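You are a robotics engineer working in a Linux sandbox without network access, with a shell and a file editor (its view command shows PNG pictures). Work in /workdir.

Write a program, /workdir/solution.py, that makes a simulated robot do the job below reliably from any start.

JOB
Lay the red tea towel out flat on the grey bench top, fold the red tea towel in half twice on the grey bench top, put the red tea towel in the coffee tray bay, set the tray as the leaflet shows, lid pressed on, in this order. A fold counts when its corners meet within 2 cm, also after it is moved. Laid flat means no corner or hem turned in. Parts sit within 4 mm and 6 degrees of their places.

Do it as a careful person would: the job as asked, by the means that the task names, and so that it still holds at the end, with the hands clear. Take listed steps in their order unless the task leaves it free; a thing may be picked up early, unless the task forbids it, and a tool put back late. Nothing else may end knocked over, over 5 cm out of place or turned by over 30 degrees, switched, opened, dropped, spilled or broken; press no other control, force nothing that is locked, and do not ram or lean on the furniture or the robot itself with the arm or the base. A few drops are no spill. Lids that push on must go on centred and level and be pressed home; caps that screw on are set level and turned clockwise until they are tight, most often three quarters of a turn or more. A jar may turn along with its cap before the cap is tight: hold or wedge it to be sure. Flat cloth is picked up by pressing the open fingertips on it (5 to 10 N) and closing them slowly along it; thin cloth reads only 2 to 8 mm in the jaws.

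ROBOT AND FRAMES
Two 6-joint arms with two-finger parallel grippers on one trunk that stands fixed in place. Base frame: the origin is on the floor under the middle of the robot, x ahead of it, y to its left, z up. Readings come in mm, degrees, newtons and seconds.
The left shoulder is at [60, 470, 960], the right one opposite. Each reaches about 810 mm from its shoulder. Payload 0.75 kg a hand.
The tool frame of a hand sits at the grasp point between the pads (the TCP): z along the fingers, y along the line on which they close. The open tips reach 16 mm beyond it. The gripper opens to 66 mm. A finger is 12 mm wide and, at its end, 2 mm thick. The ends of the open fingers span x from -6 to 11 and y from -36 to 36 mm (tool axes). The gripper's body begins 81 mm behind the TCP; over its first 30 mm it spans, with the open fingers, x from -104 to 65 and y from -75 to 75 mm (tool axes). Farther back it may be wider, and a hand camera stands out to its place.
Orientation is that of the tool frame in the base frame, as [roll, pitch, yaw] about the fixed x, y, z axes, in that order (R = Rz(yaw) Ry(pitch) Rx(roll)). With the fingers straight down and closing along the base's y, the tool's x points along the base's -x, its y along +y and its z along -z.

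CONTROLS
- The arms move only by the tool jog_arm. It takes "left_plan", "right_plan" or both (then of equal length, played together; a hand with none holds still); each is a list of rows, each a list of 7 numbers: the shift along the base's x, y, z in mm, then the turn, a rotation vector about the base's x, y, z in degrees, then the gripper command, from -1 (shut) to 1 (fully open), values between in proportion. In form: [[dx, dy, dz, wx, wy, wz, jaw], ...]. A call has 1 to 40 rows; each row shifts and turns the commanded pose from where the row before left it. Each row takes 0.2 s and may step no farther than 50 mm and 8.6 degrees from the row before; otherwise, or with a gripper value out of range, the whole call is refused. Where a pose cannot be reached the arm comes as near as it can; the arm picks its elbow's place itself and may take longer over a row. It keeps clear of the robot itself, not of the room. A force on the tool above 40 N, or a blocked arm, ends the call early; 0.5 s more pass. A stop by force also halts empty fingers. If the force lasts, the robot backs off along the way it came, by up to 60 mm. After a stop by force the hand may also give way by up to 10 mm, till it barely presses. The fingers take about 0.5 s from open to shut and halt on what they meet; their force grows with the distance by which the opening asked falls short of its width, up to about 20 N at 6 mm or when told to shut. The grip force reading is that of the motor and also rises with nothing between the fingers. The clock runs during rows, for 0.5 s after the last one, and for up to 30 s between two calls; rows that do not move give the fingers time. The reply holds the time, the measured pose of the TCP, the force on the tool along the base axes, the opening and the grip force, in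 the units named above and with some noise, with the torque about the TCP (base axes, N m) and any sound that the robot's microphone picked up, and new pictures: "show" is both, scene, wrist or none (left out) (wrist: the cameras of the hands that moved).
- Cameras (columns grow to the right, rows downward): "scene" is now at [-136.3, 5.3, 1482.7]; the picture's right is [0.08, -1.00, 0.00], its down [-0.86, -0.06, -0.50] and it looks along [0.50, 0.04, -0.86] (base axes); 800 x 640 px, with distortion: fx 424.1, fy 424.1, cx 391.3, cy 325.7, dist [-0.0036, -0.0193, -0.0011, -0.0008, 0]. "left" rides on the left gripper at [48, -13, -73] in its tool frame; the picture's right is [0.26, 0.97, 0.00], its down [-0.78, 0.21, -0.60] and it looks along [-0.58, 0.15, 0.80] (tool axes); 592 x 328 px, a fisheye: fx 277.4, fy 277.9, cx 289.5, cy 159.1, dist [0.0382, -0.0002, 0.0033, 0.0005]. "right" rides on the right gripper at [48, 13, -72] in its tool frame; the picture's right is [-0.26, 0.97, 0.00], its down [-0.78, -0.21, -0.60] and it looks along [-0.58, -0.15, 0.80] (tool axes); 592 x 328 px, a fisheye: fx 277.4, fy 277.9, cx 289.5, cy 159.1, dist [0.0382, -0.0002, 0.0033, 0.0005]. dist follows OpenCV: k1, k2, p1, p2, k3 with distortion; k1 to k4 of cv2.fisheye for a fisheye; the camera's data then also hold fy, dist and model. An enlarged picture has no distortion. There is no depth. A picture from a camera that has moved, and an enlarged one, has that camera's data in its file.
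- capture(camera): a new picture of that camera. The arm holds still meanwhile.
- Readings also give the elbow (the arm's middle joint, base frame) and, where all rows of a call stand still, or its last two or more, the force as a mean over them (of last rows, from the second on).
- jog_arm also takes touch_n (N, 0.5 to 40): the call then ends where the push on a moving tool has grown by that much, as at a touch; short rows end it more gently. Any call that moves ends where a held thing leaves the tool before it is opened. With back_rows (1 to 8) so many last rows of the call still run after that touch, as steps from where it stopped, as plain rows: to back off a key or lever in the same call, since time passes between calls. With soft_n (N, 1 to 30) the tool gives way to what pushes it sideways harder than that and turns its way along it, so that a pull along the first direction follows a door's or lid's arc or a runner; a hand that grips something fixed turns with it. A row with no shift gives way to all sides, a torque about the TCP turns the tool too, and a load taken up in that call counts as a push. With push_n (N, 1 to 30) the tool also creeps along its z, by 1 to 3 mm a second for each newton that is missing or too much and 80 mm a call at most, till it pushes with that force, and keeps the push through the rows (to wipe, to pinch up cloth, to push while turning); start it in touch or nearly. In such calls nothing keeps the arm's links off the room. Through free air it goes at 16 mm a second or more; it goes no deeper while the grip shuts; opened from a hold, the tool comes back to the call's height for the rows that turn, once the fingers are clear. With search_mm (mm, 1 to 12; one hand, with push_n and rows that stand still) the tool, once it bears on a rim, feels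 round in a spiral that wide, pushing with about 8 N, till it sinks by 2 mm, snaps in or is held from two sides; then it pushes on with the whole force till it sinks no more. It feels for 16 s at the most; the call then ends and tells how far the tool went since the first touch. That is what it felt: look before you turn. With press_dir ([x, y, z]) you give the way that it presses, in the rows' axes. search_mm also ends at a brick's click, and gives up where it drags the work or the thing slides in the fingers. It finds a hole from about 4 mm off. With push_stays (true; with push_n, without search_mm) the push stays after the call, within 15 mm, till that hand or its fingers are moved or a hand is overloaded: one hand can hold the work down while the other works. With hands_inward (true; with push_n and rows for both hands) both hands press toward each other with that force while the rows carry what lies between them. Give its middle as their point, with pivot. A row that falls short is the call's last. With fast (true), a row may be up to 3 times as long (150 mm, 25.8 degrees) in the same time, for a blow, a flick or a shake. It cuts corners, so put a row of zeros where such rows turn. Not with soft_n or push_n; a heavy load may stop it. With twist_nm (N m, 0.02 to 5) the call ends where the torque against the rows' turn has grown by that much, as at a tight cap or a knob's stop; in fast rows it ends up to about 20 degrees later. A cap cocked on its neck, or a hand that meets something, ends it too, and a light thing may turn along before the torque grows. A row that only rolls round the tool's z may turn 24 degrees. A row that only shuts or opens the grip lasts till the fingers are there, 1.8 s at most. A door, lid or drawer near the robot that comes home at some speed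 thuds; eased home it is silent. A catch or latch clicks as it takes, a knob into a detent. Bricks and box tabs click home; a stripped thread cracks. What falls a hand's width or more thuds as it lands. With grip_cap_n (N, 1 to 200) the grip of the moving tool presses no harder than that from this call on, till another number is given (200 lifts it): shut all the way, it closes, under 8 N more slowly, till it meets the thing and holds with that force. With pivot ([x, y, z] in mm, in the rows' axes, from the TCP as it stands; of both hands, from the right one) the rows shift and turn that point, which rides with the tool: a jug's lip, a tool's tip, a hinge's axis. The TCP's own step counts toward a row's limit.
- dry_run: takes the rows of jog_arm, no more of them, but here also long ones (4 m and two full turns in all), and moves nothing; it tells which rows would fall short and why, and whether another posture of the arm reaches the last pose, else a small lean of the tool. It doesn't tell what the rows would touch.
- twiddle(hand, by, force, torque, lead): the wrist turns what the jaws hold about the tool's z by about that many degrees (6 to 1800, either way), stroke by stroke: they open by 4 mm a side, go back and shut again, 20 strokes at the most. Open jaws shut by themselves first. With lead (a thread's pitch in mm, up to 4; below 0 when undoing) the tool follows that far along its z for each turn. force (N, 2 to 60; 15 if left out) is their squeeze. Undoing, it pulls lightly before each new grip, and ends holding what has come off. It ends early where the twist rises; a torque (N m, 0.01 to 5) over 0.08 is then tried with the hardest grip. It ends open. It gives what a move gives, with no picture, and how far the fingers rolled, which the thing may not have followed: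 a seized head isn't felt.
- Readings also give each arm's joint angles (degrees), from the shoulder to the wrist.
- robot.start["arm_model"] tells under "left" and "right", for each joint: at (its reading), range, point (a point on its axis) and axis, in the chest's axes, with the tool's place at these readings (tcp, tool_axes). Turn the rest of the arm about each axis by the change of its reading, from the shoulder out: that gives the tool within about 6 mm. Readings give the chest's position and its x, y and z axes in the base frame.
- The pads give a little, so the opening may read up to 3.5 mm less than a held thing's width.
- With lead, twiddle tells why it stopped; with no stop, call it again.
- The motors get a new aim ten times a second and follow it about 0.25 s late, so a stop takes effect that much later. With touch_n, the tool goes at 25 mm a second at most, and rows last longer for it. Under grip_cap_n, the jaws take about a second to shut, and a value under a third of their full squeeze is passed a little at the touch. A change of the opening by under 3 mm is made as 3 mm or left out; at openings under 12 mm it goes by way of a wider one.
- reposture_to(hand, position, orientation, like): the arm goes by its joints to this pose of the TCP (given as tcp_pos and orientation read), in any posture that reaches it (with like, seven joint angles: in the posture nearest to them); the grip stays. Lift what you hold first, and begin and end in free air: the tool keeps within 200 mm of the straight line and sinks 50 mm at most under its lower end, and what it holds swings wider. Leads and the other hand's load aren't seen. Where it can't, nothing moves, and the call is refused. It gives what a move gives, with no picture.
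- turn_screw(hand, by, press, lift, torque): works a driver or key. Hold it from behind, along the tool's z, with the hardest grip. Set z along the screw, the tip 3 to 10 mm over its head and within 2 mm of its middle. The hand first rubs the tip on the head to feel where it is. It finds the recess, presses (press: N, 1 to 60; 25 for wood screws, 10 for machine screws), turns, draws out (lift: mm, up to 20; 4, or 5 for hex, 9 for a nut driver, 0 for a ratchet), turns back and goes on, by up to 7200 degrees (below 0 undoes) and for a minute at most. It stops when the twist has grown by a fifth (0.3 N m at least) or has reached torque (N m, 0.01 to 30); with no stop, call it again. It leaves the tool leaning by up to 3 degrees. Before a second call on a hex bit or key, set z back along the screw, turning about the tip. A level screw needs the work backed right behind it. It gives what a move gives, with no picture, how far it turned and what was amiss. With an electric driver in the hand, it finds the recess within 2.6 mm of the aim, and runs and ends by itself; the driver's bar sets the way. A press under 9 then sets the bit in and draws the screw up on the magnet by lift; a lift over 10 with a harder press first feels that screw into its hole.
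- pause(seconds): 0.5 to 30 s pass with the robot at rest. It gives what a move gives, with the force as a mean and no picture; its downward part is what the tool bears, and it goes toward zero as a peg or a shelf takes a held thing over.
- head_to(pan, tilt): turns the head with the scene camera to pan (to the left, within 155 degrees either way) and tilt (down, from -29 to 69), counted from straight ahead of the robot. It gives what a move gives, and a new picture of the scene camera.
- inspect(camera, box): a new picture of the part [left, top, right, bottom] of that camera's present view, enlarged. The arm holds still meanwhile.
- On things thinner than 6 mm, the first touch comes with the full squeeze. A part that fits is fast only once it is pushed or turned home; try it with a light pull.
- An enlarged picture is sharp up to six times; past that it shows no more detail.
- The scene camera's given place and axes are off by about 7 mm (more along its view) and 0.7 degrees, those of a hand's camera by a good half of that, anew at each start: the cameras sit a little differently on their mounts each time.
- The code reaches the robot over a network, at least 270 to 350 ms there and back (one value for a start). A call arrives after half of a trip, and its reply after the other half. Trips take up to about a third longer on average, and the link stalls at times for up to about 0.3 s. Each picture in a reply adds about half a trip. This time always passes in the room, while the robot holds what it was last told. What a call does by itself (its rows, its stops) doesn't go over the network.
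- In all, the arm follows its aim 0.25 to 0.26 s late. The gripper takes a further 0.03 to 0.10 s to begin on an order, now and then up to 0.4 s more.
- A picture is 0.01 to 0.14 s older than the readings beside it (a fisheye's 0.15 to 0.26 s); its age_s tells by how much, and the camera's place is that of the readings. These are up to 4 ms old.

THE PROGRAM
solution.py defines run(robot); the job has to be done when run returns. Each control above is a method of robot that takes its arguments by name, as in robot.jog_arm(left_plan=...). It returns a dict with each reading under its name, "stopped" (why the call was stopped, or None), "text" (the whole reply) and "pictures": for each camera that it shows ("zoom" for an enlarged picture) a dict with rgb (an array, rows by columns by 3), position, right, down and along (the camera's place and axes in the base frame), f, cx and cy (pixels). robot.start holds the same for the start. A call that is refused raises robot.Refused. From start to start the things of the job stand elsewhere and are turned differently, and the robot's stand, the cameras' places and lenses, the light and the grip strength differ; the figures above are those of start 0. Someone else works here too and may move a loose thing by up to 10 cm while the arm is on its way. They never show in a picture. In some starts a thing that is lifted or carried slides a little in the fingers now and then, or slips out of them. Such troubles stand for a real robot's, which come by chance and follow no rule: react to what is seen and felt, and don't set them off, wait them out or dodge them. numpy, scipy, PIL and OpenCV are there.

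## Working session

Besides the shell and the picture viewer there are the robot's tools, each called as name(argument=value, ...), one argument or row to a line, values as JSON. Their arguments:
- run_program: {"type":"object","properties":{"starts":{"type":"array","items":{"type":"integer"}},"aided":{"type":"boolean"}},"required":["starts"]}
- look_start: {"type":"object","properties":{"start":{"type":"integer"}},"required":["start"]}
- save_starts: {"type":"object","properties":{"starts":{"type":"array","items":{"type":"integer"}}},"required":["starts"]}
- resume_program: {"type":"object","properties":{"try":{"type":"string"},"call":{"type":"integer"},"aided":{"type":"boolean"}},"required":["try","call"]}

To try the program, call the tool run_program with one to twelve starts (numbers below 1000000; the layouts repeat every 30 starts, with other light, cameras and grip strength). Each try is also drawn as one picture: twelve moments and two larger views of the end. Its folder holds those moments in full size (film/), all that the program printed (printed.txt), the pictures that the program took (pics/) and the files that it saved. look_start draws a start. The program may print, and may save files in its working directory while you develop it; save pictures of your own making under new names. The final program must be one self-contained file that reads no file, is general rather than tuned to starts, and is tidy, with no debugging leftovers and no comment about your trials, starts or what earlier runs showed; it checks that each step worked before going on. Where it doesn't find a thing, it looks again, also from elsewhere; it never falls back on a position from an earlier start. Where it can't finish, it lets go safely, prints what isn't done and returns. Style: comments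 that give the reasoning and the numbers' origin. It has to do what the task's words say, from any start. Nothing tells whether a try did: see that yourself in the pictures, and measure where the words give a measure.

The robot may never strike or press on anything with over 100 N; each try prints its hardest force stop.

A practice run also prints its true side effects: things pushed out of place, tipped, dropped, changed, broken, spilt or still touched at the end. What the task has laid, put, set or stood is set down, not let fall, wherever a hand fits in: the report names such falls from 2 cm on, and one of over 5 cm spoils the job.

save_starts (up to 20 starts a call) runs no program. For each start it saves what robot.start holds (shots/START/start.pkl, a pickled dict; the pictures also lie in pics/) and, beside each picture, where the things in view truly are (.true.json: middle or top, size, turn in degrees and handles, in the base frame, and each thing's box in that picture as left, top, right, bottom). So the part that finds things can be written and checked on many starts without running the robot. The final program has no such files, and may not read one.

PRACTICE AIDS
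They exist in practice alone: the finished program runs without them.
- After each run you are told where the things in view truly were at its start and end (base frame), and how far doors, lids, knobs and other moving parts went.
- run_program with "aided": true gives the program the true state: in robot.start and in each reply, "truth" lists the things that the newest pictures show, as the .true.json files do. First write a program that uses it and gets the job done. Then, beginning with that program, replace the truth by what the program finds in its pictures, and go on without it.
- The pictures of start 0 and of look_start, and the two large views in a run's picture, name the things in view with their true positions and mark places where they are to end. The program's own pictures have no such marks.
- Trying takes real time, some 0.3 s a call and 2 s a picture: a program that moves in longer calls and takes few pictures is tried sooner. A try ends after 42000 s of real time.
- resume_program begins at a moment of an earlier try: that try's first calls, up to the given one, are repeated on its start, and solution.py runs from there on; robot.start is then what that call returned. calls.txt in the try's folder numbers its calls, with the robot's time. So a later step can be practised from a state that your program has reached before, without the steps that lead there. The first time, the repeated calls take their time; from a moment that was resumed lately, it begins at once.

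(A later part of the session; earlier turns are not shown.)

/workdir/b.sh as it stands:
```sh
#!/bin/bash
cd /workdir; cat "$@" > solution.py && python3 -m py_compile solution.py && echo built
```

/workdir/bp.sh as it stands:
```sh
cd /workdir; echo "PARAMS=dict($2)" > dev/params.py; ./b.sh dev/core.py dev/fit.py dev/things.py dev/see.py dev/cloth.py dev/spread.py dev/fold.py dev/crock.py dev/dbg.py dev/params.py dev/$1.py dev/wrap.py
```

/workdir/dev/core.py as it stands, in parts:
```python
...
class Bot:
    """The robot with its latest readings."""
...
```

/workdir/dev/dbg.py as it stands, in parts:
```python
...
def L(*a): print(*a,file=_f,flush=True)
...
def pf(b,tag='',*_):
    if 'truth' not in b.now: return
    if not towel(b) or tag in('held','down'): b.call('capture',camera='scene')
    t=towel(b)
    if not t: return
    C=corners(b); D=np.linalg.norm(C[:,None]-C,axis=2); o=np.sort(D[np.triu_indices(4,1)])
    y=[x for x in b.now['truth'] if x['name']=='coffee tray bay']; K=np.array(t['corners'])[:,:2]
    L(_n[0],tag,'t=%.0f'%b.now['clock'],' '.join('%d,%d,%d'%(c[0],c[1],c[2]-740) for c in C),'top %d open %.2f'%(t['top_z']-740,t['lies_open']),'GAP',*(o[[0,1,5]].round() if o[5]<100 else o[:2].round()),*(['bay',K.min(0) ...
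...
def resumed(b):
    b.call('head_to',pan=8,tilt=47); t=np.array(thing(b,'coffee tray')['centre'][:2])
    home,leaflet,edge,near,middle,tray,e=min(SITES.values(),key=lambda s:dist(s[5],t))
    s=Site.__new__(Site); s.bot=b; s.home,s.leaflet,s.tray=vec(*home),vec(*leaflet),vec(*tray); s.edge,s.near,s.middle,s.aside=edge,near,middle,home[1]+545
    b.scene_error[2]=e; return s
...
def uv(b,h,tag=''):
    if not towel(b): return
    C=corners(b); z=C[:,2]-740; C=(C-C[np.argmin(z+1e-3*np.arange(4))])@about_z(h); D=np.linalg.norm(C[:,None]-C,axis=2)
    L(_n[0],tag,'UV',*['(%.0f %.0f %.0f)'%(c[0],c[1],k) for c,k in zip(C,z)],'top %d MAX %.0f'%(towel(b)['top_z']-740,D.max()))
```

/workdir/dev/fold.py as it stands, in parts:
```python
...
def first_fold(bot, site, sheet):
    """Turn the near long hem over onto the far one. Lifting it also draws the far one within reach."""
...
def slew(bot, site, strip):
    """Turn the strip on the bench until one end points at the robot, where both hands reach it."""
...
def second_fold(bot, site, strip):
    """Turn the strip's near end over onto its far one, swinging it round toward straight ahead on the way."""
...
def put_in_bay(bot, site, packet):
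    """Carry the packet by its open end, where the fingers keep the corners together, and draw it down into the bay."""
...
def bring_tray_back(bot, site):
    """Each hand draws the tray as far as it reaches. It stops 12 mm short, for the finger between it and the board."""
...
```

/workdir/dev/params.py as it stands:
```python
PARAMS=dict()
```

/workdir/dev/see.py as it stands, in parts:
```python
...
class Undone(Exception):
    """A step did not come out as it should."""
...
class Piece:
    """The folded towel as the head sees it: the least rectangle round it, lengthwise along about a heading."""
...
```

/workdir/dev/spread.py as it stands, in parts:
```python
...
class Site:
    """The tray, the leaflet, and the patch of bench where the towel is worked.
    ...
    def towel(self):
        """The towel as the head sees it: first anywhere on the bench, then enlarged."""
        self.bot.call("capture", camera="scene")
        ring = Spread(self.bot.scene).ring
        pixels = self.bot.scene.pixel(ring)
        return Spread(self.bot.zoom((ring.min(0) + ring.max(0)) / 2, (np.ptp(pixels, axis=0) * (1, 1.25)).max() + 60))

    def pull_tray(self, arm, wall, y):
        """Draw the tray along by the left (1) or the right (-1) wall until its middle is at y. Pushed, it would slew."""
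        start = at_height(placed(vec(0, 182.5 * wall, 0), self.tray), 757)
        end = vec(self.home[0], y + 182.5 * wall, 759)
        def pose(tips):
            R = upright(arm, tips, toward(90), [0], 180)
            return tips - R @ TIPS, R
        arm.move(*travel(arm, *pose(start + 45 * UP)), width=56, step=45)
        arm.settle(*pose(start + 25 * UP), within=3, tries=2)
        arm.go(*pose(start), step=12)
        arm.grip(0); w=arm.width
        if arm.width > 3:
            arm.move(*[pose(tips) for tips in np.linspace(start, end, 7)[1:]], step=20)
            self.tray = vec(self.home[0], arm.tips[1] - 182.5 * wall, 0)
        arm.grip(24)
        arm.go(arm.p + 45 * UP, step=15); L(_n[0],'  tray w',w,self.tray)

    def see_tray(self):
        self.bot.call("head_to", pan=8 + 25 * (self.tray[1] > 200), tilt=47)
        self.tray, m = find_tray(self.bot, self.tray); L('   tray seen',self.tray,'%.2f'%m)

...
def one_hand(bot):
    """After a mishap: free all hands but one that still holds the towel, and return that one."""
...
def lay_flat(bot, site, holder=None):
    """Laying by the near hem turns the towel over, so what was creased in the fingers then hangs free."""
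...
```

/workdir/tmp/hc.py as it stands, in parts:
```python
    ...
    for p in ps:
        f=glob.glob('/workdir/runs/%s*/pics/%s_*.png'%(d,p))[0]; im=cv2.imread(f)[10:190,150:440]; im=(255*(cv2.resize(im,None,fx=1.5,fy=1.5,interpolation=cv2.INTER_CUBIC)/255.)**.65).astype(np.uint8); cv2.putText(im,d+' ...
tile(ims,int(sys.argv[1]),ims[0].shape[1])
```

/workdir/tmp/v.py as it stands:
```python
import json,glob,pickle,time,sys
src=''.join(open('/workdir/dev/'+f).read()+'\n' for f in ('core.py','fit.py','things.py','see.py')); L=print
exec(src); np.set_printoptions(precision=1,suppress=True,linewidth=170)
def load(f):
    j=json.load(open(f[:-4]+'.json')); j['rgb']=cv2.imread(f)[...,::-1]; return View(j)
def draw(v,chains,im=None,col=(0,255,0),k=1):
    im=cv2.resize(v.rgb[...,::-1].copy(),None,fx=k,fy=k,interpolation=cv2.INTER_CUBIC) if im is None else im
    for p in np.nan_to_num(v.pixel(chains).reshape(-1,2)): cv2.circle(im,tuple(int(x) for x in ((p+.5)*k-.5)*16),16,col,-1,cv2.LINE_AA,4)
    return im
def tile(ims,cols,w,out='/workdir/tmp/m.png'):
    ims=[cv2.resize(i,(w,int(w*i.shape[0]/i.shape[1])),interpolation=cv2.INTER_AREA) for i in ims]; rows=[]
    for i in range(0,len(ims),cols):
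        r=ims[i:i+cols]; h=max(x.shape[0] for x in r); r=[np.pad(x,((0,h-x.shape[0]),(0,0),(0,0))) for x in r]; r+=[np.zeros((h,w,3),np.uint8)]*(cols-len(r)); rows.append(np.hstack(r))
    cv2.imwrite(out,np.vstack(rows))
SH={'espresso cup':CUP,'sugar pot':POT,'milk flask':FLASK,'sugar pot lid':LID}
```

```bash
cd /workdir; cat dev/things.py; cat dev/crock.py
```

```text
# ---------------------------------------------------------------------------
# Finding the tray, the leaflet and the crockery
# ---------------------------------------------------------------------------

BENCH = 740.0
PLATFORM = 200, 835     # the front edge and the top of what the robot stands on
# The tray in its own axes (x across it, y toward the bay), measured in enlarged pictures.
TRAY_HALF, TRAY_FLOOR, TRAY_RIM, RING_TOP = vec(128, 185), 745.5, 770.0, 756.0
RINGS = vec(*[(x, y, TRAY_FLOOR) for x in (77.4, 0, -77.4) for y in (-56, -134)])
BAY = vec(0, 84, TRAY_FLOOR)
TRAY_WALLS = np.concatenate([box(-128, -185, 128, 185, TRAY_RIM, 3), box(-123, -180, 123, 180, TRAY_RIM, 3),
                             *[line((-120, y, 766), (120, y, 766), 2) for y in (-12, -18)]])
TRAY_FOOT = np.concatenate([box(-123, -180, 123, 180, TRAY_FLOOR, 3),
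                            *[line((-120, y, TRAY_FLOOR), (120, y, TRAY_FLOOR), 2) for y in (-12, -18)]])
RING_EDGES = np.array([np.concatenate([circle(at_height(ring, RING_TOP), r) for r in (25.3, 30.6)]) for ring in RINGS])
TRAY_EDGES = np.concatenate([TRAY_WALLS, *RING_EDGES])
# The leaflet is 420 by 300 mm and leans back by 29 degrees. Its plan of the tray is drawn at 0.245 of life size.
LEAFLET_SLOPE = axis_of(vec(28.8, 0))
SHAPES = {"blue cup": CUP, "white cup": CUP, "sugar pot": POT, "milk flask": FLASK, "lid": LID}
FOR_RINGS = ["sugar pot", "milk flask", "blue cup", "blue cup", "white cup", "white cup"]


def standing(edges, curves):
    return lambda poses, blur: edges.support(placed(curves, poses), blur)


def search(edges, curves, poses, spread):
    """The best pose of a standing thing, and its score."""
    starts = peaks(standing(edges, curves[::2]), poses, 20, 4, 4)
    return max((refine(standing(edges, curves), start, spread) for start in starts), key=lambda r: r[1])


def on_leaflet(points):
    return BENCH * UP + points[..., :1] * LEAFLET_SLOPE + points[..., 1:2] * vec(0, 1, 0)


def on_plan(points):
    return on_leaflet(vec(66, -151.5, 0) + 0.245 * points)


LEAFLET_EDGES = np.concatenate([on_leaflet(box(0, -209, 301, 209, 0, 4)), on_leaflet(box(7, -200, 271, 200, 0, 2)),
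                                on_plan(box(-128, -185, 128, 185, 0, 2))])


def colours(view, points):
    """The picture's colours at some points, as fractions of the grey of bench and paper."""
    image = cv2.GaussianBlur(view.rgb.astype(np.float32), (0, 0), 2) + 1
    pixels = image[::4, ::4].reshape(-1, 3)
    paleness = pixels.min(1)
    grey = np.median(pixels[paleness > np.percentile(paleness, 75)], 0)
    u, v = np.moveaxis(np.clip(view.pixel(points), 0, vec(*image.shape[1::-1]) - 1).astype(int), -1, 0)
    return image[v, u] / grey


def looks_like(kind, view, tops):
    """Whether the colour just inside a vessel's mouth, or on the lid's knob, suits a kind of thing."""
    aside = {CUP: 18, POT: 18, FLASK: 9, LID: 4}[SHAPES[kind]] * unit(np.cross(UP, np.reshape(tops, (-1, 3)).mean(0) - view.position))
    seen = colours(view, np.stack([tops + aside, tops - aside]))
    r, g, b = np.moveaxis(seen.min(0) if kind == "milk flask" else seen.mean(0), -1, 0)
    if np.ndim(r)==0: _col.append(vec(r,g,b))
    plain = (b < 1.5 * r) & (r < 1.35 * b)
    return {"blue cup": b >= 1.5 * r, "white cup": plain & (g > 0.42), "sugar pot": plain & (g <= 0.42),
            "milk flask": (b < 0.5 * g) & (r < 1.45 * g), "lid": (r > 1.25 * b) & (b > 0.45 * g)}[kind]
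_col=[]

def read_leaflet(view, leaflet):
    """What the plan shows in each ring. Taking the best match for all six at once allows for one being hidden."""
    plan = np.concatenate([on_plan(box(-128, -185, 128, 185, 0, 2)), *[on_plan(circle(ring, 23)) for ring in RINGS]])
    pose = refine(standing(Edges(view), plan), leaflet, [3, 3, 0.3])[0]
    seen = np.log(colours(view, placed(on_plan(RINGS), pose)))
    printed = {"sugar pot": (0.57, 0.43, 0.29), "milk flask": (0.59, 0.48, 0.24),
               "blue cup": (0.22, 0.27, 0.42), "white cup": (0.72, 0.7, 0.65)}
    cost = np.array([[min(np.linalg.norm(c - np.log(printed[kind])), 0.8) for c in seen] for kind in FOR_RINGS])
    kinds, rings = linear_sum_assignment(cost)
    L('   plan cost',cost[kinds,rings]*10)
    return [FOR_RINGS[k] for k in np.argsort(rings)], int((cost[kinds, rings] > 0.45).sum())


class Item:
    """A piece of crockery: the middle of its top and the direction of its axis."""

    def __init__(self, kind, pose, score=0.0):
        self.kind, self.shape, self.pose, self.score = kind, SHAPES[kind], np.asarray(pose, float), score
        self.top, self.axis = self.pose[:3], axis_of(self.pose[3:])
        self.foot = self.top - self.shape.height * self.axis
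        self.tilt = float(np.linalg.norm(self.pose[3:]))

    def fitted(self, edges, spread, tries=2):
        return Item(self.kind, *max((refine(self.shape.score(edges), self.pose, spread) for _ in range(tries)),
                                    key=lambda r: r[1]))

    def moved(self, top, axis):
        return Item(self.kind, [*top, *tilt_of(axis)], self.score)


def survey(view, middle, half, kinds):
    """The pieces of crockery that stand or lean within a rectangle on the bench."""
    edges = Edges(view)
    spots = lattice(*[np.arange(m - h, m + h, 4) for m, h in zip(middle, half)])
    tilts = [vec(0, 0)] + [18 * toward(a)[:2] for a in range(0, 360, 45)]
    found = []
    for kind in kinds:
        shape = SHAPES[kind]
        tops = np.column_stack([spots, np.full(len(spots), TRAY_FLOOR + shape.height)])
        tops = tops[looks_like(kind, view, tops)]
        if len(tops):
            poses = np.vstack([np.column_stack([tops, np.tile(tilt, (len(tops), 1))]) for tilt in tilts])
            found += [Item(kind, pose).fitted(edges, [3, 3, 3, 6, 6], 1) for pose in peaks(shape.score(edges), poses, 12, 6, 2)]
    items = []
    for item in sorted(found, key=lambda item: -item.score):
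        taken = [other for other in items if other.kind == item.kind]
        if (item.score > 0.28 and item.tilt < 30 and len(taken) < max(1, FOR_RINGS.count(item.kind))
                and all(dist(item.top, other.top) > 25 for other in items) and looks_like(item.kind, view, item.top)):
            items.append(item); item.col=_col[-1]
    return items
# ---------------------------------------------------------------------------
# Setting the tray
# ---------------------------------------------------------------------------

# How far below its top the fingertips reach on each shape, its width there, and the opening that clears it.
GRIPS = {CUP: (25, 53, 66), POT: (25, 50, 66), FLASK: (23, 38, 60), LID: (12, 18, 40)}


def hand_balls(width):
    """Balls (x, y, z, radius) in tool axes that cover the fingers, the body, the camera and its housing."""
    fingers = [(4, side * (width / 2 + out), z, r) for side in (-1, 1)
               for out, z, r in ((1, 12, 4), (3, -4, 7), (7, -25, 11), (14, -50, 16))]
    return vec(*fingers, (0, 50, -100, 26), (0, -50, -100, 26), (52, 13, -78, 18), (-85, 0, -115, 32), (-45, 0, -110, 28))


def clearance(arm, p, R, width, items, leaflet):
    """The least gap between the hand and the crockery, the leaflet, or the robot's own platform and turntable."""
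    balls = hand_balls(width)
    centres = p + balls[:, :3] @ R.T
    sheet = (centres - at_height(leaflet, BENCH)) @ about_z(leaflet[2])
    gaps = [np.maximum(centres[:, 0] - PLATFORM[0], centres[:, 2] - PLATFORM[1]),
            np.hypot(*(centres - arm.shoulder)[:, :2].T) - 125,
            np.maximum(sheet @ np.cross(LEAFLET_SLOPE, vec(0, 1, 0)), abs(sheet[:, 1]) - 210)]
    for item in items:
        above = (centres - item.top) @ item.axis
        aside = np.linalg.norm(np.cross(centres - item.top, item.axis), axis=1) - item.shape.radius
        gaps.append(np.where(above > 0, np.hypot(above, aside.clip(0)), aside))
    return float((np.min(gaps, 0) - balls[:, 3]).min())


def grip_pose(item, side, lean):
    """The fingers on either side of a thing's top, leaning toward the camera's side so that it looks straight in."""
    R = turn(np.cross(UP, item.axis), item.tilt) @ leaning(down(side), toward(side), lean)
    half = GRIPS[item.shape][0] / 2
    return item.top - half * item.axis - R @ (TIPS - vec(0, 0, half)), R


def plan_grip(arm, item, goal, others, leaflet):
    """One lean for both taking and setting down, and the camera's side for each, leaving the most room."""
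    def choices(thing, lean, width):
        for off in (-100, -80, -60, -40, -20, 20, 40, 60, 80, 100):
            side = arm.bearing(thing.top) + off
            p, R = grip_pose(thing, side, lean)
            if all(arm.reaches(p + shift, R) for shift in (25 * toward(side - off), 70 * UP)):
                yield min(clearance(arm, p, R, width, others, leaflet), 9) - 0.01 * abs(off), side, off
    _, width, opening = GRIPS[item.shape]
    plans = [(take + put - 0.05 * abs(lean - 20) - (a * b < 0), lean, first, second)
             for lean in range(0, 41, 5) for puts in [list(choices(goal, lean, width + 9))]
             for take, first, a in choices(item, lean, opening) for put, second, b in puts]
    L('   plan',np.array(max(plans)) if plans else None)
    return max(plans)[1:] if plans else None


def take(bot, arm, item, side, lean):
    """Grip a piece of crockery. Returns it in tool axes, or None if it was not there or not caught."""
    _, width, opening = GRIPS[item.shape]
    p, R = grip_pose(item, side, lean)
    high = 65 * item.axis + 10 * toward(side)
    arm.move(*travel(arm, p + high, R, 900), width=FULL_WIDTH, step=45)
    arm.calibrate()
    edges = Edges(arm.look())
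    poses = item.pose + lattice(range(-39, 40, 3), range(-39, 40, 3), (-10, 0, 10), [0], [0])
    first = max((Item(item.kind, pose).fitted(edges, [2, 2, 4, 3, 3], 1) for pose in peaks(item.shape.score(edges), poses, 5, 4, 2)),
                key=lambda found: found.score)
    L('   first %.2f'%first.score,first.pose-item.pose,arm.camera_error); show(edges.view,first)
    if first.score < 0.25 or dist(first.top, item.top) > 35:
        return None
    # The hand's true lean is some degrees off its reading, so the thing seems to drift as the hand comes down.
    # Two looks measure that drift and tell where it will end.
    p, before = p + first.top - item.top, arm.p
    low = 27 if item.shape is LID else 33
    arm.settle(p + low * item.axis, R, within=2.5, step=12, width=opening)
    edges = Edges(arm.look())
    second = first.fitted(edges, [2.5, 2.5, 2.5, 3, 3], 3)
    L('   second %.2f'%second.score,second.pose-first.pose); show(edges.view,second)
    if second.score < 0.25:
        return None
    drift = np.clip(flat(second.top - first.top) / ((before - arm.p) @ item.axis), -0.1, 0.1)
    p = p + second.top - first.top + low * drift
    arm.settle(p + (low - 5) * item.axis, R, within=1.5, tries=2, step=8)
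    if arm.go(p, R, step=6, touch_n=12)["stopped"] and arm.p[2] > p[2] + 6:
        arm.go(arm.p + 50 * UP, step=12)
        return None
    L('   at grip',arm.p-p); arm.look()
    arm.grip(width + 4)
    arm.grip(0); st(arm,'gripped')
    if abs(arm.width - width) > 6:
        arm.grip(opening)
        arm.go(arm.p + 50 * UP, step=12)
        return None
    return [(item.top - grip_pose(item, side, lean)[0]) @ R, item.axis @ R]


class Sight:
    """Where a hand truly is among the things that the scene camera has mapped."""

    def __init__(self, arm):
        self.arm, self.offset, self.twist = arm, np.zeros(3), np.eye(3)
        self.sure = False

    p = property(lambda self: self.arm.p + self.offset)
    R = property(lambda self: self.twist @ self.arm.R)

    def _true(self, view):
        view = copy.copy(view)
        view.position, view.axes = self.p + self.twist @ (view.position - self.arm.p), self.twist @ view.axes
        return view

    def look(self, curves, centre):
        """Take a picture, match mapped curves to it, and return it with the camera's true pose."""
        taken = self.arm.look()
        edges = Edges(self._true(taken))
        doubt = vec(2, 2, 2, 0.6, 0.6, 0.6) if self.sure else vec(10, 10, 7, 2.5, 2.5, 2.5)

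        def score(errors, blur):
            spin = Rotation.from_rotvec(errors[:, 3:], degrees=True).as_matrix()
            moved = (curves - centre) @ spin.swapaxes(1, 2)[:, None] + centre + errors[:, None, None, :3]
            return edges.support(moved, blur) - 0.003 * ((errors / doubt) ** 2).sum(1)
        best = max((refine(score, np.zeros(6), doubt * reach, 8 * reach if not self.sure else 2) for reach in (0.25, 0.5, 1, 1, 1.5)[:2 if self.sure else 5]),
                   key=lambda r: r[1])
        for _ in range(5):
            best = max(best, refine(score, best[0], np.minimum(doubt, (2, 2, 5, 2, 2, 0.7)), 2), key=lambda r: r[1])
        error, merit = best
        back = Rotation.from_rotvec(-error[3:], degrees=True).as_matrix()
        self.offset, self.twist = centre + back @ (self.p - centre - error[:3]) - self.arm.p, back @ self.twist
        self.sure, edges.view = merit > 0.19, self._true(taken)
        L('   sight %.2f'%merit,self.offset,rotation_vector(self.twist))
        return edges

    def go(self, p, R, **how):
        self.arm.settle(p - self.offset, self.twist.T @ R, **how)


def lower(sight, foot, seat, entry):
    """Let a held piece down until it bears, and return how high its foot then is above the seat.

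    Shoulder and elbow stick whenever they reverse, so they only ever go on down; the wrist steers."""
    arm, idle = sight.arm, 0.0
    for _ in range(30):
        error = seat - sight.p - sight.R @ foot
        height, before = -error[2], arm.p[2]
        aside = 0.8 * flat(error) * (height > entry - 3)
        drop = 0 if height < entry + 7 and np.linalg.norm(aside) > 1 else 4
        lever = arm.R @ (foot + vec(0, 0, HAND))
        spin = np.cross(lever, aside) / (lever @ lever)
        arm.rows([[*(np.cross(spin, HAND * arm.R[:, 2]) - drop * UP), *np.degrees(spin), arm.jaw]] + still(arm, 1))
        sunk = before - arm.p[2]
        idle = 0 if sunk > 3 or height > entry + 5 else max(0, idle + drop - sunk)
        _t.append('%.0f:%.1f'%(height,np.linalg.norm(error[:2])))
        if idle > (5 if height < 3.5 else 9 if height > entry - 2 else 14) or arm.force[2] > 18:
            break
    arm.slack[1], arm.strain[1] = 1, np.degrees(idle / dist(arm.p, arm.shoulder))
    return (sight.p + sight.R @ foot - seat)[2]
_t=[]

def put(bot, sight, held, goal, side, lean, tray, others):
    """Carry the held piece over its place, line it up by both cameras, and lower it in. False if it was lost."""
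    arm, shape = sight.arm, goal.shape
    depth, width, opening = GRIPS[shape]
    p, R = grip_pose(goal, side, lean)
    over = p[2] + max([TRAY_RIM] + [other.top[2] for other in others]) + 16 - goal.foot[2]
    arm.move(*travel(arm, at_height(p, over), R, over), step=22, twist=6)
    inside = [other for other in others if min(dist(ring, other.foot) for ring in placed(RINGS, tray)) < 10]
    free = [edges for ring, edges in zip(RINGS, RING_EDGES) if all(dist(placed(ring, tray), other.foot) > 30 for other in inside)]
    curves = np.concatenate([placed(np.concatenate([TRAY_WALLS, TRAY_FOOT, *free]), tray)]
                            + [other.shape.outline(other.pose[None], sight.p + 80 * UP)[0] for other in inside])
    entry = 7 if shape is LID else RING_TOP - TRAY_FLOOR
    top, axis = held
    for attempt in range(7):
        if arm.width < width - 8:
            return False
        edges = sight.look(curves, goal.foot)
        item = goal.moved(sight.p + sight.R @ top, sight.R @ axis); g=item.pose
        item = max((item.fitted(edges, reach * vec(2.5, 2.5, 2.5, 3, 3)) for reach in (1, 2.5)), key=lambda one: one.score); show(edges.view,item,curves); h=item
        if attempt:
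            aside = item.fitted(Edges(bot.zoom(item.top - 20 * UP, 110)), [1.2, 1.2, 1.2, 2, 2], 3)
            item = Item(item.kind, (item.pose + aside.pose) / 2); L('   hand %.2f scene %.2f'%(h.score,aside.score),h.pose-g,aside.pose-h.pose); tr(bot,item,goal)
        top, axis = (item.top - sight.p) @ sight.R, item.axis @ sight.R
        R = turn(np.cross(item.axis, UP), item.tilt) @ sight.R
        p = goal.top - R @ top
        if not attempt:
            sight.go(at_height(p, sight.p[2]), R, tries=1, step=12)
        if not attempt or item.tilt > 1.5 or dist(item.foot, goal.foot) > 4:
            sight.go(p + (entry + 16) * UP, R, within=3, tries=2, step=12)
        if attempt:
            height = lower(sight, top - shape.height * axis, goal.foot + 2.2 * (attempt > 2) * toward(90 * attempt), entry)
            L(_n[0],'  down %.1f'%height,' '.join(_t)); _t.clear(); bot.call('capture',camera='scene'); tr(bot,goal.moved(sight.p + sight.R @ top, sight.R @ axis),goal)
            if height < (5.5 if shape is LID else 5):
                break
            arm.move((arm.p + 28 * UP, None), (arm.p + 18 * UP, None), step=8)
            sight.sure = attempt % 2 == 1 or shape is LID
    arm.grip(width + 10)
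    arm.go(arm.p + (30 if shape is LID else 60) * UP, step=12)
    return True


def press_lid(sight, goal):
    """Press the knob with the shut fingertips: 25 N seat any lid, and the joints' friction takes about 7 more."""
    arm, R = sight.arm, sight.R
    arm.grip(0)
    tip = min((vec(x, 0, TIP) for x in (0, 8)), key=lambda tip: (R @ tip)[2])
    sight.go(goal.top - R @ tip + 14 * UP, R, within=3, tries=2, step=8)
    h=lower(sight, tip, goal.top, 2); L('   touch %.1f'%h,' '.join(_t),arm.force); _t.clear()
    for _ in range(12):
        if not arm.load(-5 * UP + 0.8 * flat(goal.top - sight.p - sight.R @ tip)) or arm.force[2] > 33.5:
            break
    L('   press',sight.p+sight.R@tip-goal.top,arm.force); arm.bot.call('capture',camera='scene'); tr(arm.bot,goal,goal)
    arm.move((arm.p, None), (arm.p + 50 * UP, None), step=12)


def stand_clear(bot, arm):
    p = vec(300, 700 * arm.side, 1040)
    arm.move(*travel(arm, p, down(arm.bearing(p) + 90 * np.sign(wrap(heading(arm.R[:, 0]) - arm.bearing(arm.p)))), 930), step=48, twist=8.4)


def find_tray(bot, near):
    edges = Edges(bot.zoom(at_height(near, RING_TOP), 290))
    return search(edges, TRAY_EDGES, near + lattice(range(-112, 113, 7), range(-112, 113, 7), range(-12, 13, 3)), [4, 4, 1.5])


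def calibrate_scene(bot, tray):
    """Put the scene camera right along its view, where its error is largest, by the tray's known size."""
    edges = Edges(bot.zoom(at_height(tray, RING_TOP), 260))
    ray = unit(at_height(tray, RING_TOP) - edges.view.position)
    def score(poses, blur):
        return edges.support(placed(TRAY_EDGES, poses[:, :3]) - poses[:, 3, None, None, None] * ray, blur)
    pose, m = max((refine(score, [*tray, 0], [5, 5, 1, 12]) for _ in range(3)), key=lambda r: r[1])
    bot.scene_error[:3] += pose[3] * ray @ edges.view.axes; L('scene',pose,'%.2f'%m)
    return pose[:3]


def place_of(kind, ring, tray):
    """A piece as it is to stand in a ring; the lid's plug goes 7.8 mm into the pot."""
    height = SHAPES[kind].height + (POT.height - 7.8) * (kind == "lid")
    return Item(kind, [*placed(RINGS[ring] + height * UP, tray), 0, 0])


def sweep(arm, tray, kind):
    """Look for a piece from above with the hand's camera, for when others hide it from the head."""
    found = []
    for spot in tray[:2] + vec((-90, -290), (110, -290), (110, -420), (-90, -420), (0, -110)):
        side = arm.bearing(spot) + 60
        R = leaning(down(side), toward(side), 36)
        arm.move(*travel(arm, at_height(spot, 900) - 48 * R[:, 0] + 72 * R[:, 2], R, 900), width=FULL_WIDTH, step=45)
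        found += [item for item in survey(arm.look(), spot, (150, 150), [kind]) if item.score > 0.35]
    return found


def set_piece(bot, sight, goal, done, tray, leaflet, item, loose):
    """Move one piece to its place. Tells whether the hand got hold of it."""
    arm = sight.arm
    plan = plan_grip(arm, item, goal, loose + done, leaflet)
    held = plan and take(bot, arm, item, plan[1], plan[0])
    if held:
        if put(bot, sight, held, goal, plan[2], plan[0], tray, loose + done):
            if goal.shape is LID:
                press_lid(sight, goal)
        else: L('LOST'); bot.call('capture',camera='scene'); L([x for x in bot.now.get('truth',[]) if x['name'][:5] in ('espre','sugar','milk ')])
    stand_clear(bot, arm)
    return bool(held)


def seen_near(bot, guess):
    """The piece that the head sees close to where one is expected, or None."""
    edges = Edges(bot.zoom(guess.top - 20 * UP, 110))
    found = guess.fitted(edges, [3, 3, 1.5, 4, 4], 4); L('   seen %.2f'%found.score,found.pose-guess.pose); show(edges.view,found)
    return found if found.score > 0.3 and looks_like(guess.kind, edges.view, found.top) else None


def sits(item, goal):
    return item is not None and dist(item.top, goal.top) < 3.6 and item.tilt < 5


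def set_tray(bot, tray, leaflet):
    arm = bot.right
    stand_clear(bot, arm)
    bot.call("head_to", pan=-18, tilt=50)
    tray = calibrate_scene(bot, find_tray(bot, tray)[0])
    kinds, _ = read_leaflet(bot.zoom(placed(on_plan(BAY), leaflet), 130), leaflet)
    steps = [(kind, ring) for ring, kind in enumerate(kinds)]
    steps.insert(kinds.index("sugar pot") + 1, ("lid", kinds.index("sugar pot")))
    sight = Sight(arm)
    for count, (kind, ring) in enumerate(steps):
        item, vain = None, []
        for attempt in range(6):
            goal, done = place_of(kind, ring, tray), [place_of(*step, tray) for step in steps[:count]]
            middle = tray[:2] + (20, -250)
            items = survey(bot.zoom(at_height(middle, 780), 300), middle, (290, 250), SHAPES); L(_n[0],kind,'=====',tray,' '.join('%s%.2f'%(i.kind[:2],i.score) for i in items))
            items = [other for other in items if all(dist(other.top, set_.top) > 20 for set_ in done)]
            if item is None:
                fresh = lambda found: [one for one in found if one.kind == kind and all(dist(one.top, spot) > 20 for spot in vain)]
                item = min(fresh(items), key=lambda one: dist(one.top, goal.top) + 1000 * (one.score < 0.35), default=None)
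                if item is not None:
                    item = seen_near(bot, item) or item
                else:
                    item = max(fresh(one for one in sweep(arm, tray, kind) if all(dist(one.top, set_.top) > 35 for set_ in done)),
                               key=lambda one: one.score, default=None); L('   SWEEP',item and (item.score,item.pose))
            if item is None:
                vain = []
                stand_clear(bot, arm)
                continue
            sight.sure = kind == "lid" and attempt == 0
            if not set_piece(bot, sight, goal, done, tray, leaflet, item, [o for o in items if dist(o.top, item.top) > 25 and o.score > 0.35]):
                vain.append(item.top); L('   VAIN')
            tray = find_tray(bot, tray)[0]
            item = seen_near(bot, place_of(kind, ring, tray)); item and tr(bot,item,place_of(kind, ring, tray))
            if sits(item, place_of(kind, ring, tray)):
                break
        else:
            L('FAILED'); return
    L('ALL DONE')
```

```bash
cd /workdir; cat > dev/e12.py <<'E'
def run(robot):
    P.update(PARAMS)
    bot=Bot(robot); site=resumed(bot)
    put_in_bay(bot,site,Piece(site.towel(),P.get('h',15))); uv(bot,0,'BAY')
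    bring_tray_back(bot,site); site.see_tray(); pf(bot,'BAYBACK'); L('tray',site.tray,site.home)
E
sed -i 's/        arm.grip(0); w=arm.width/        arm.grip(0, grip_cap_n=200); w=arm.width/' dev/spread.py
./bp.sh e12 ""; tail -n 3 runs/134_start9/calls.txt | cut -c1-200; cat tl.sh; cat runs/134_start9/log.txt | tail -n 8
```

```text
built
279 502.5 s jog_arm
280 502.8 s capture
281 503.3 s inspect
#!/bin/bash
# tl.sh run [grep]: towel logs
for d in /workdir/runs/$1_*; do echo "#### ${d##*/}"; grep -v "torque grew\|^scene\|\^\^\|File \"solution.py\", line [0-9]*, in run\|try: _run" $d/log.txt | grep -E "${2:-.}" | sed -E 's/ +/ /g' | cut -c1-${W:-170}; done
   end 0.49 [485.8  60.4] 24 guess off [14.1 44.6]
   aim [-4.6 -2. ] [-18.3  -8.1]
   aim [ 1.3 -0.5] [-2.7 -1.2]
   lean [-18.7 -28.7] [10.3 39.8]
61 low t=492 510,-10,1 475,-28,33 475,-26,40 511,-12,2 top 47 open 0.26 GAP 2.0 7.0 55.0
ahead 24 [439.2  88.5 764.1] [460.   -6.  764.6]
   piece [402.2  20.5] 24  198 x 153 fill 0.971
67 FOLD2 UV (0 0 1) (-7 -1 11) (6 -1 3) (-0 -3 3) top 25 MAX 16
```

resume_program(
  try="runs/134_start9",
  call=281,
  aided=true,
)

```text
start 9: the program ran to its end; ended at 677 s after 78 calls; force stops 0; side effects: none; picture: runs/135_start9/film.png
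truly, at the start (base frame, mm): red tea towel middle [477.0, 296.0, 763.0], its own corners [[499.0, 344.0, 741.0], [571.0, 237.0, 761.0], [451.0, 289.0, 802.0], [436.0, 391.0, 741.0]], 27% lying open; grey bench top top [625.0, 10.0, 740.0], turned -90.0 degrees; coffee tray bay top [445.0, -17.0, 745.0], turned -90.0 degrees; espresso cup middle [315.0, -348.0, 777.0], turned -90.0 degrees; espresso cup middle [399.0, -348.0, 777.0], turned -90.0 degrees; espresso cup middle [323.0, -441.0, 777.0], turned -73.0 degrees; espresso cup middle [447.0, -428.0, 777.0], turned 95.0 degrees; sugar pot middle [483.0, -348.0, 779.0], turned -90.0 degrees; milk flask middle [546.0, -363.0, 786.0], turned 88.0 degrees; sugar pot lid middle [545.0, -440.0, 762.0], turned -10.0 degrees; coffee tray middle [445.0, -100.0, 755.0], turned -90.0 degrees; crockery board middle [435.0, -390.0, 744.0], turned -90.0 degrees
truly, at the end (base frame, mm): red tea towel middle [446.0, 21.0, 753.0], its own corners [[520.0, -44.0, 747.0], [540.0, -56.0, 755.0], [550.0, -51.0, 747.0], [525.0, -46.0, 749.0]], 26% lying open; grey bench top top [625.0, 10.0, 740.0], turned -90.0 degrees; coffee tray bay top [447.0, 12.0, 745.0], turned -91.0 degrees; espresso cup middle [315.0, -348.0, 777.0], turned -90.0 degrees; espresso cup middle [399.0, -348.0, 777.0], turned -90.0 degrees; espresso cup middle [323.0, -441.0, 777.0], turned -73.0 degrees; espresso cup middle [447.0, -428.0, 777.0], turned 95.0 degrees; sugar pot middle [483.0, -348.0, 779.0], turned -90.0 degrees; milk flask middle [546.0, -363.0, 786.0], turned 88.0 degrees; sugar pot lid middle [545.0, -440.0, 762.0], turned -10.0 degrees; crockery board middle [435.0, -390.0, 744.0], turned -90.0 degrees
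```

```bash
cd /workdir; ./tl.sh 135; ls runs/135_start9/pics | tr '\n' ' '; cat tmp/hl.py
```

```text
#### 135_start9
 piece [402.2 20.6] 24 198 x 153 fill 0.971
 piece [358.4 90.3] 24 197 x 153 fill 0.975
13 dragged t=532 466,58,1 460,54,11 471,60,3 467,56,3 top 24 open 0.26 GAP 3.0 6.0 15.0
 sight 0.43 [-0.9 7.9 -0.4] [ 0.9 -1.4 -0.5]
15 BAY [451.4 526.4 745.5]
 l shift [-0.9 -0.4] [-0.9 -0.4] level 4.2 z 741 miss 3.2/-3.6 -3.6/-2.6 2.4/3.2
 HOLD l d48 w 3.5 f 17 (-53 -28 0) (-65 -13 21) (-43 -32 -3) (-49 -13 3)
42 HELD 3
44 held t=590 452,64,12 450,50,35 452,74,7 439,62,17 top 47 open 0.24 GAP 11.0 14.0 37.0
47 over t=601 305,476,175 281,468,218 324,479,188 305,477,190 top 227 open 0.09 GAP 15.0 19.0 54.0
49 in t=608 520,476,13 509,463,50 535,482,26 522,478,21 top 62 open 0.23 GAP 8.0 14.0 41.0
49 IN
54 BAYED t=618 522,476,7 535,460,30 547,481,7 526,474,9 top 39 open 0.26 GAP 5.0 22.0 33.0 bay [-108. -70.] [106. 93.]
54 BAY UV (0 0 7) (13 -16 30) (25 5 7) (4 -2 9) top 39 MAX 33
 tray seen [449. 450.8 -1.3] 0.81
63 tray w 5.8 [447.5 199.3 0. ]
 tray seen [448.1 192.7 -0.6] 0.75
73 tray w 6.2 [447.5 -72.3 0. ]
 tray seen [447.1 -67.5 -1.3] 0.77
 tray seen [447.1 -67.6 -1.3] 0.77
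78 BAYBACK t=676 520,-44,7 540,-56,15 550,-51,7 525,-46,9 top 31 open 0.26 GAP 6.0 14.0 31.0 bay [-106. -63.] [107. 96.]
tray [447.1 -67.6 -1.3] [447.5 -96.9 -0.2]
325_zoom.json 325_zoom.png 326_scene.json 326_scene.png 327_scene.json 327_scene.png 328_zoom.json 328_zoom.png 338_scene.json 338_scene.png 339_zoom.json 339_zoom.png 341_left.json 341_left.png 343_left.json 343_left.png 344_left.json 344_left.png 350_left.json 350_left.png 354_left.json 354_left.png 360_left.json 360_left.png 366_left.json 366_left.png 369_left.json 369_left.png 370_zoom.json 370_zoom.png 371_scene.json 371_scene.png 374_zoom.json 374_zoom.png 376_zoom.json 376_zoom.png 381_zoom.json 381_zoom.png 382_scene.json 382_scene.png 383_zoom.json 383_zoom.png 392_scene.json 392_scene.png 393_zoom.json 393_zoom.png 402_scene.json 402_scene.png 403_zoom.json 403_zoom.png 404_scene.json 404_scene.png 405_zoom.json 405_zoom.png # hl.py cols run:side:idx,idx ... -> enlarged middles of hand pictures, by (negative) index among that hand's pictures
exec(open('/workdir/tmp/v.py').read())
ims=[]
for a in sys.argv[2:]:
    d,s,ps=a.split(':')
    F=sorted(glob.glob('/workdir/runs/%s*/pics/*_%s*.png'%(d,s)),key=lambda f:int(f.split('/')[-1].split('_')[0]))
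    for p in ps.split(','):
        f=F[int(p)]; im=cv2.imread(f)
        im=im[10:190,150:440] if s!='z' else cv2.resize(im,(290,232),interpolation=cv2.INTER_AREA)[26:206]
        im=(255*(cv2.resize(im,None,fx=1.1,fy=1.1,interpolation=cv2.INTER_CUBIC)/255.)**.65).astype(np.uint8); cv2.putText(im,d+' '+f.split('/')[-1][:-4],(3,16),0,.5,(0,255,255),1); ims.append(im)
tile(ims,int(sys.argv[1]),ims[0].shape[1])
```

View /workdir/runs/135_start9/film.png

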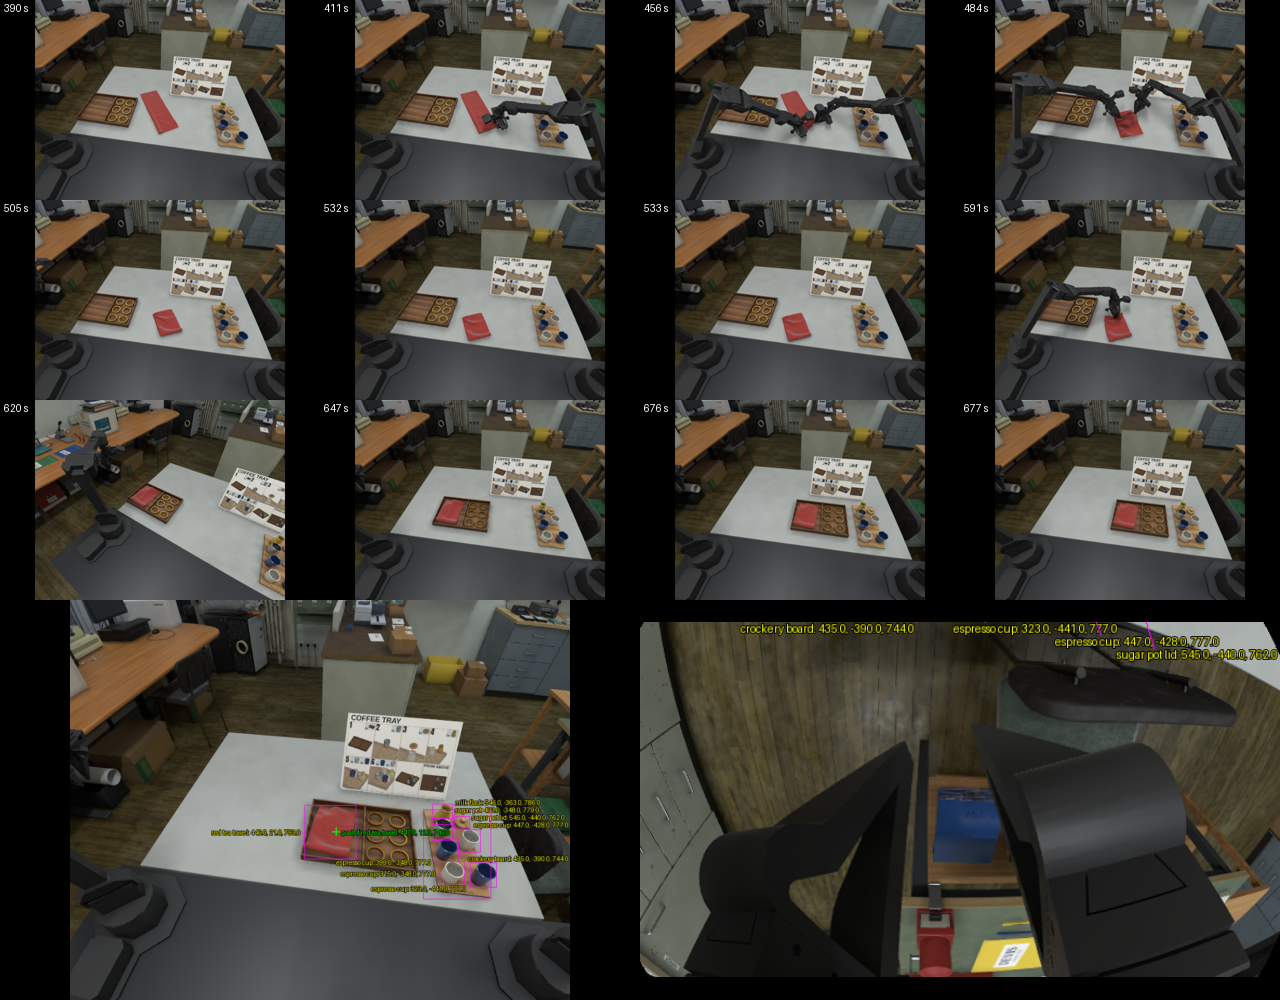

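```bash
cd /workdir; cat > tmp/t.py <<'E'
exec(open('/workdir/tmp/v.py').read())
d=glob.glob('/workdir/runs/%s*'%sys.argv[1])[0]
ims=[]
for n in sys.argv[3:]:
    f=glob.glob(d+'/pics/%s_*.png'%n)[0]; im=cv2.imread(f); w=1280//int(sys.argv[2]); im=cv2.resize(im,(w,int(w*im.shape[0]/im.shape[1])),interpolation=cv2.INTER_AREA)
    pad=np.zeros((int(w*.8),w,3),np.uint8); pad[:im.shape[0]]=im[:len(pad)]; cv2.putText(pad,n,(3,16),0,.5,(0,255,255),1); ims.append(pad)
tile(ims,int(sys.argv[2]),w)
E
python3 tmp/t.py 135 3 339 369 370 374 376 381
```

```text
(no output)
```

View /workdir/tmp/m.png

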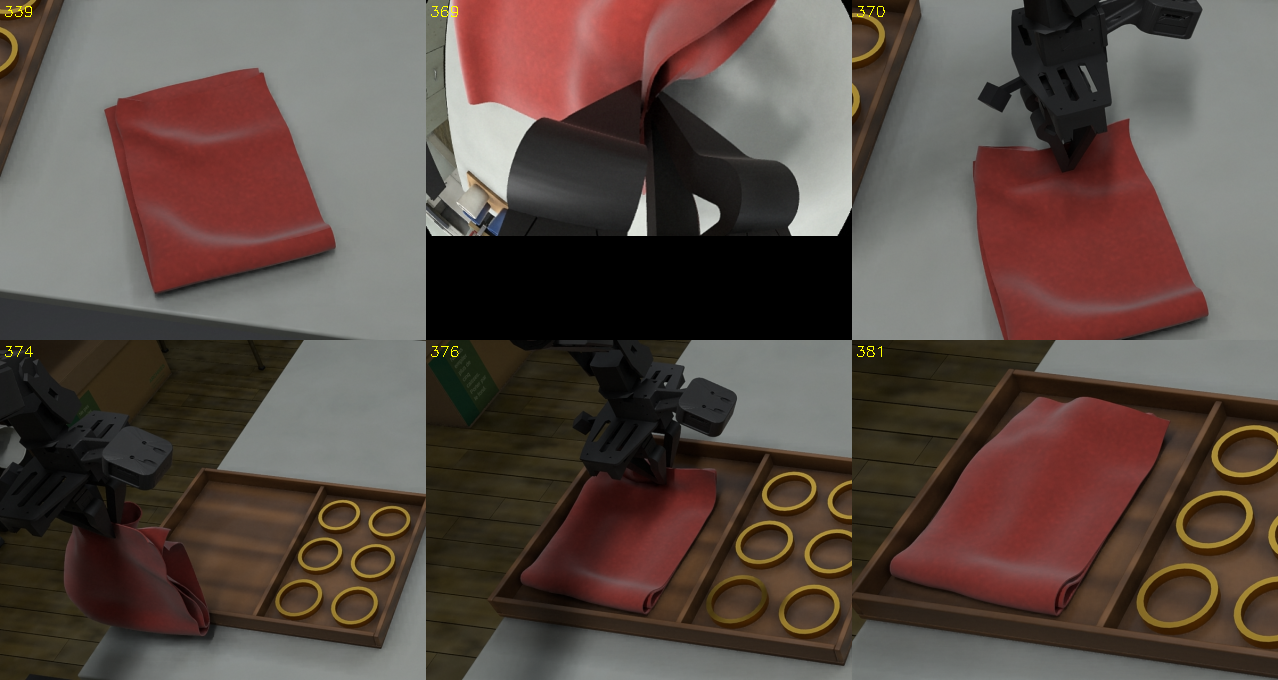

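```bash
cd /workdir
cat > dev/m1.py <<'E'
def run(robot):
    P.update(PARAMS)
    bot=Bot(robot); site=Site(bot); holder=None
    for k in range(4):
        if bot.now['clock']>900: break
        try:
            sheet=lay_flat(bot,site,holder); L('FLAT',_n[0],bot.now['clock'])
            strip=first_fold(bot,site,sheet); pf(bot,'FOLD1')
            if strip.length>410 or strip.width>162: raise Undone('strip')
            strip=slew(bot,site,strip); pf(bot,'SLEWED')
            packet=second_fold(bot,site,strip); uv(bot,packet.ahead,'FOLD2'); return
        except Undone as e:
            L(_n[0],'UNDONE',e); holder=one_hand(bot)
E
./bp.sh m1 ""; nproc
```

```text
built
2
```

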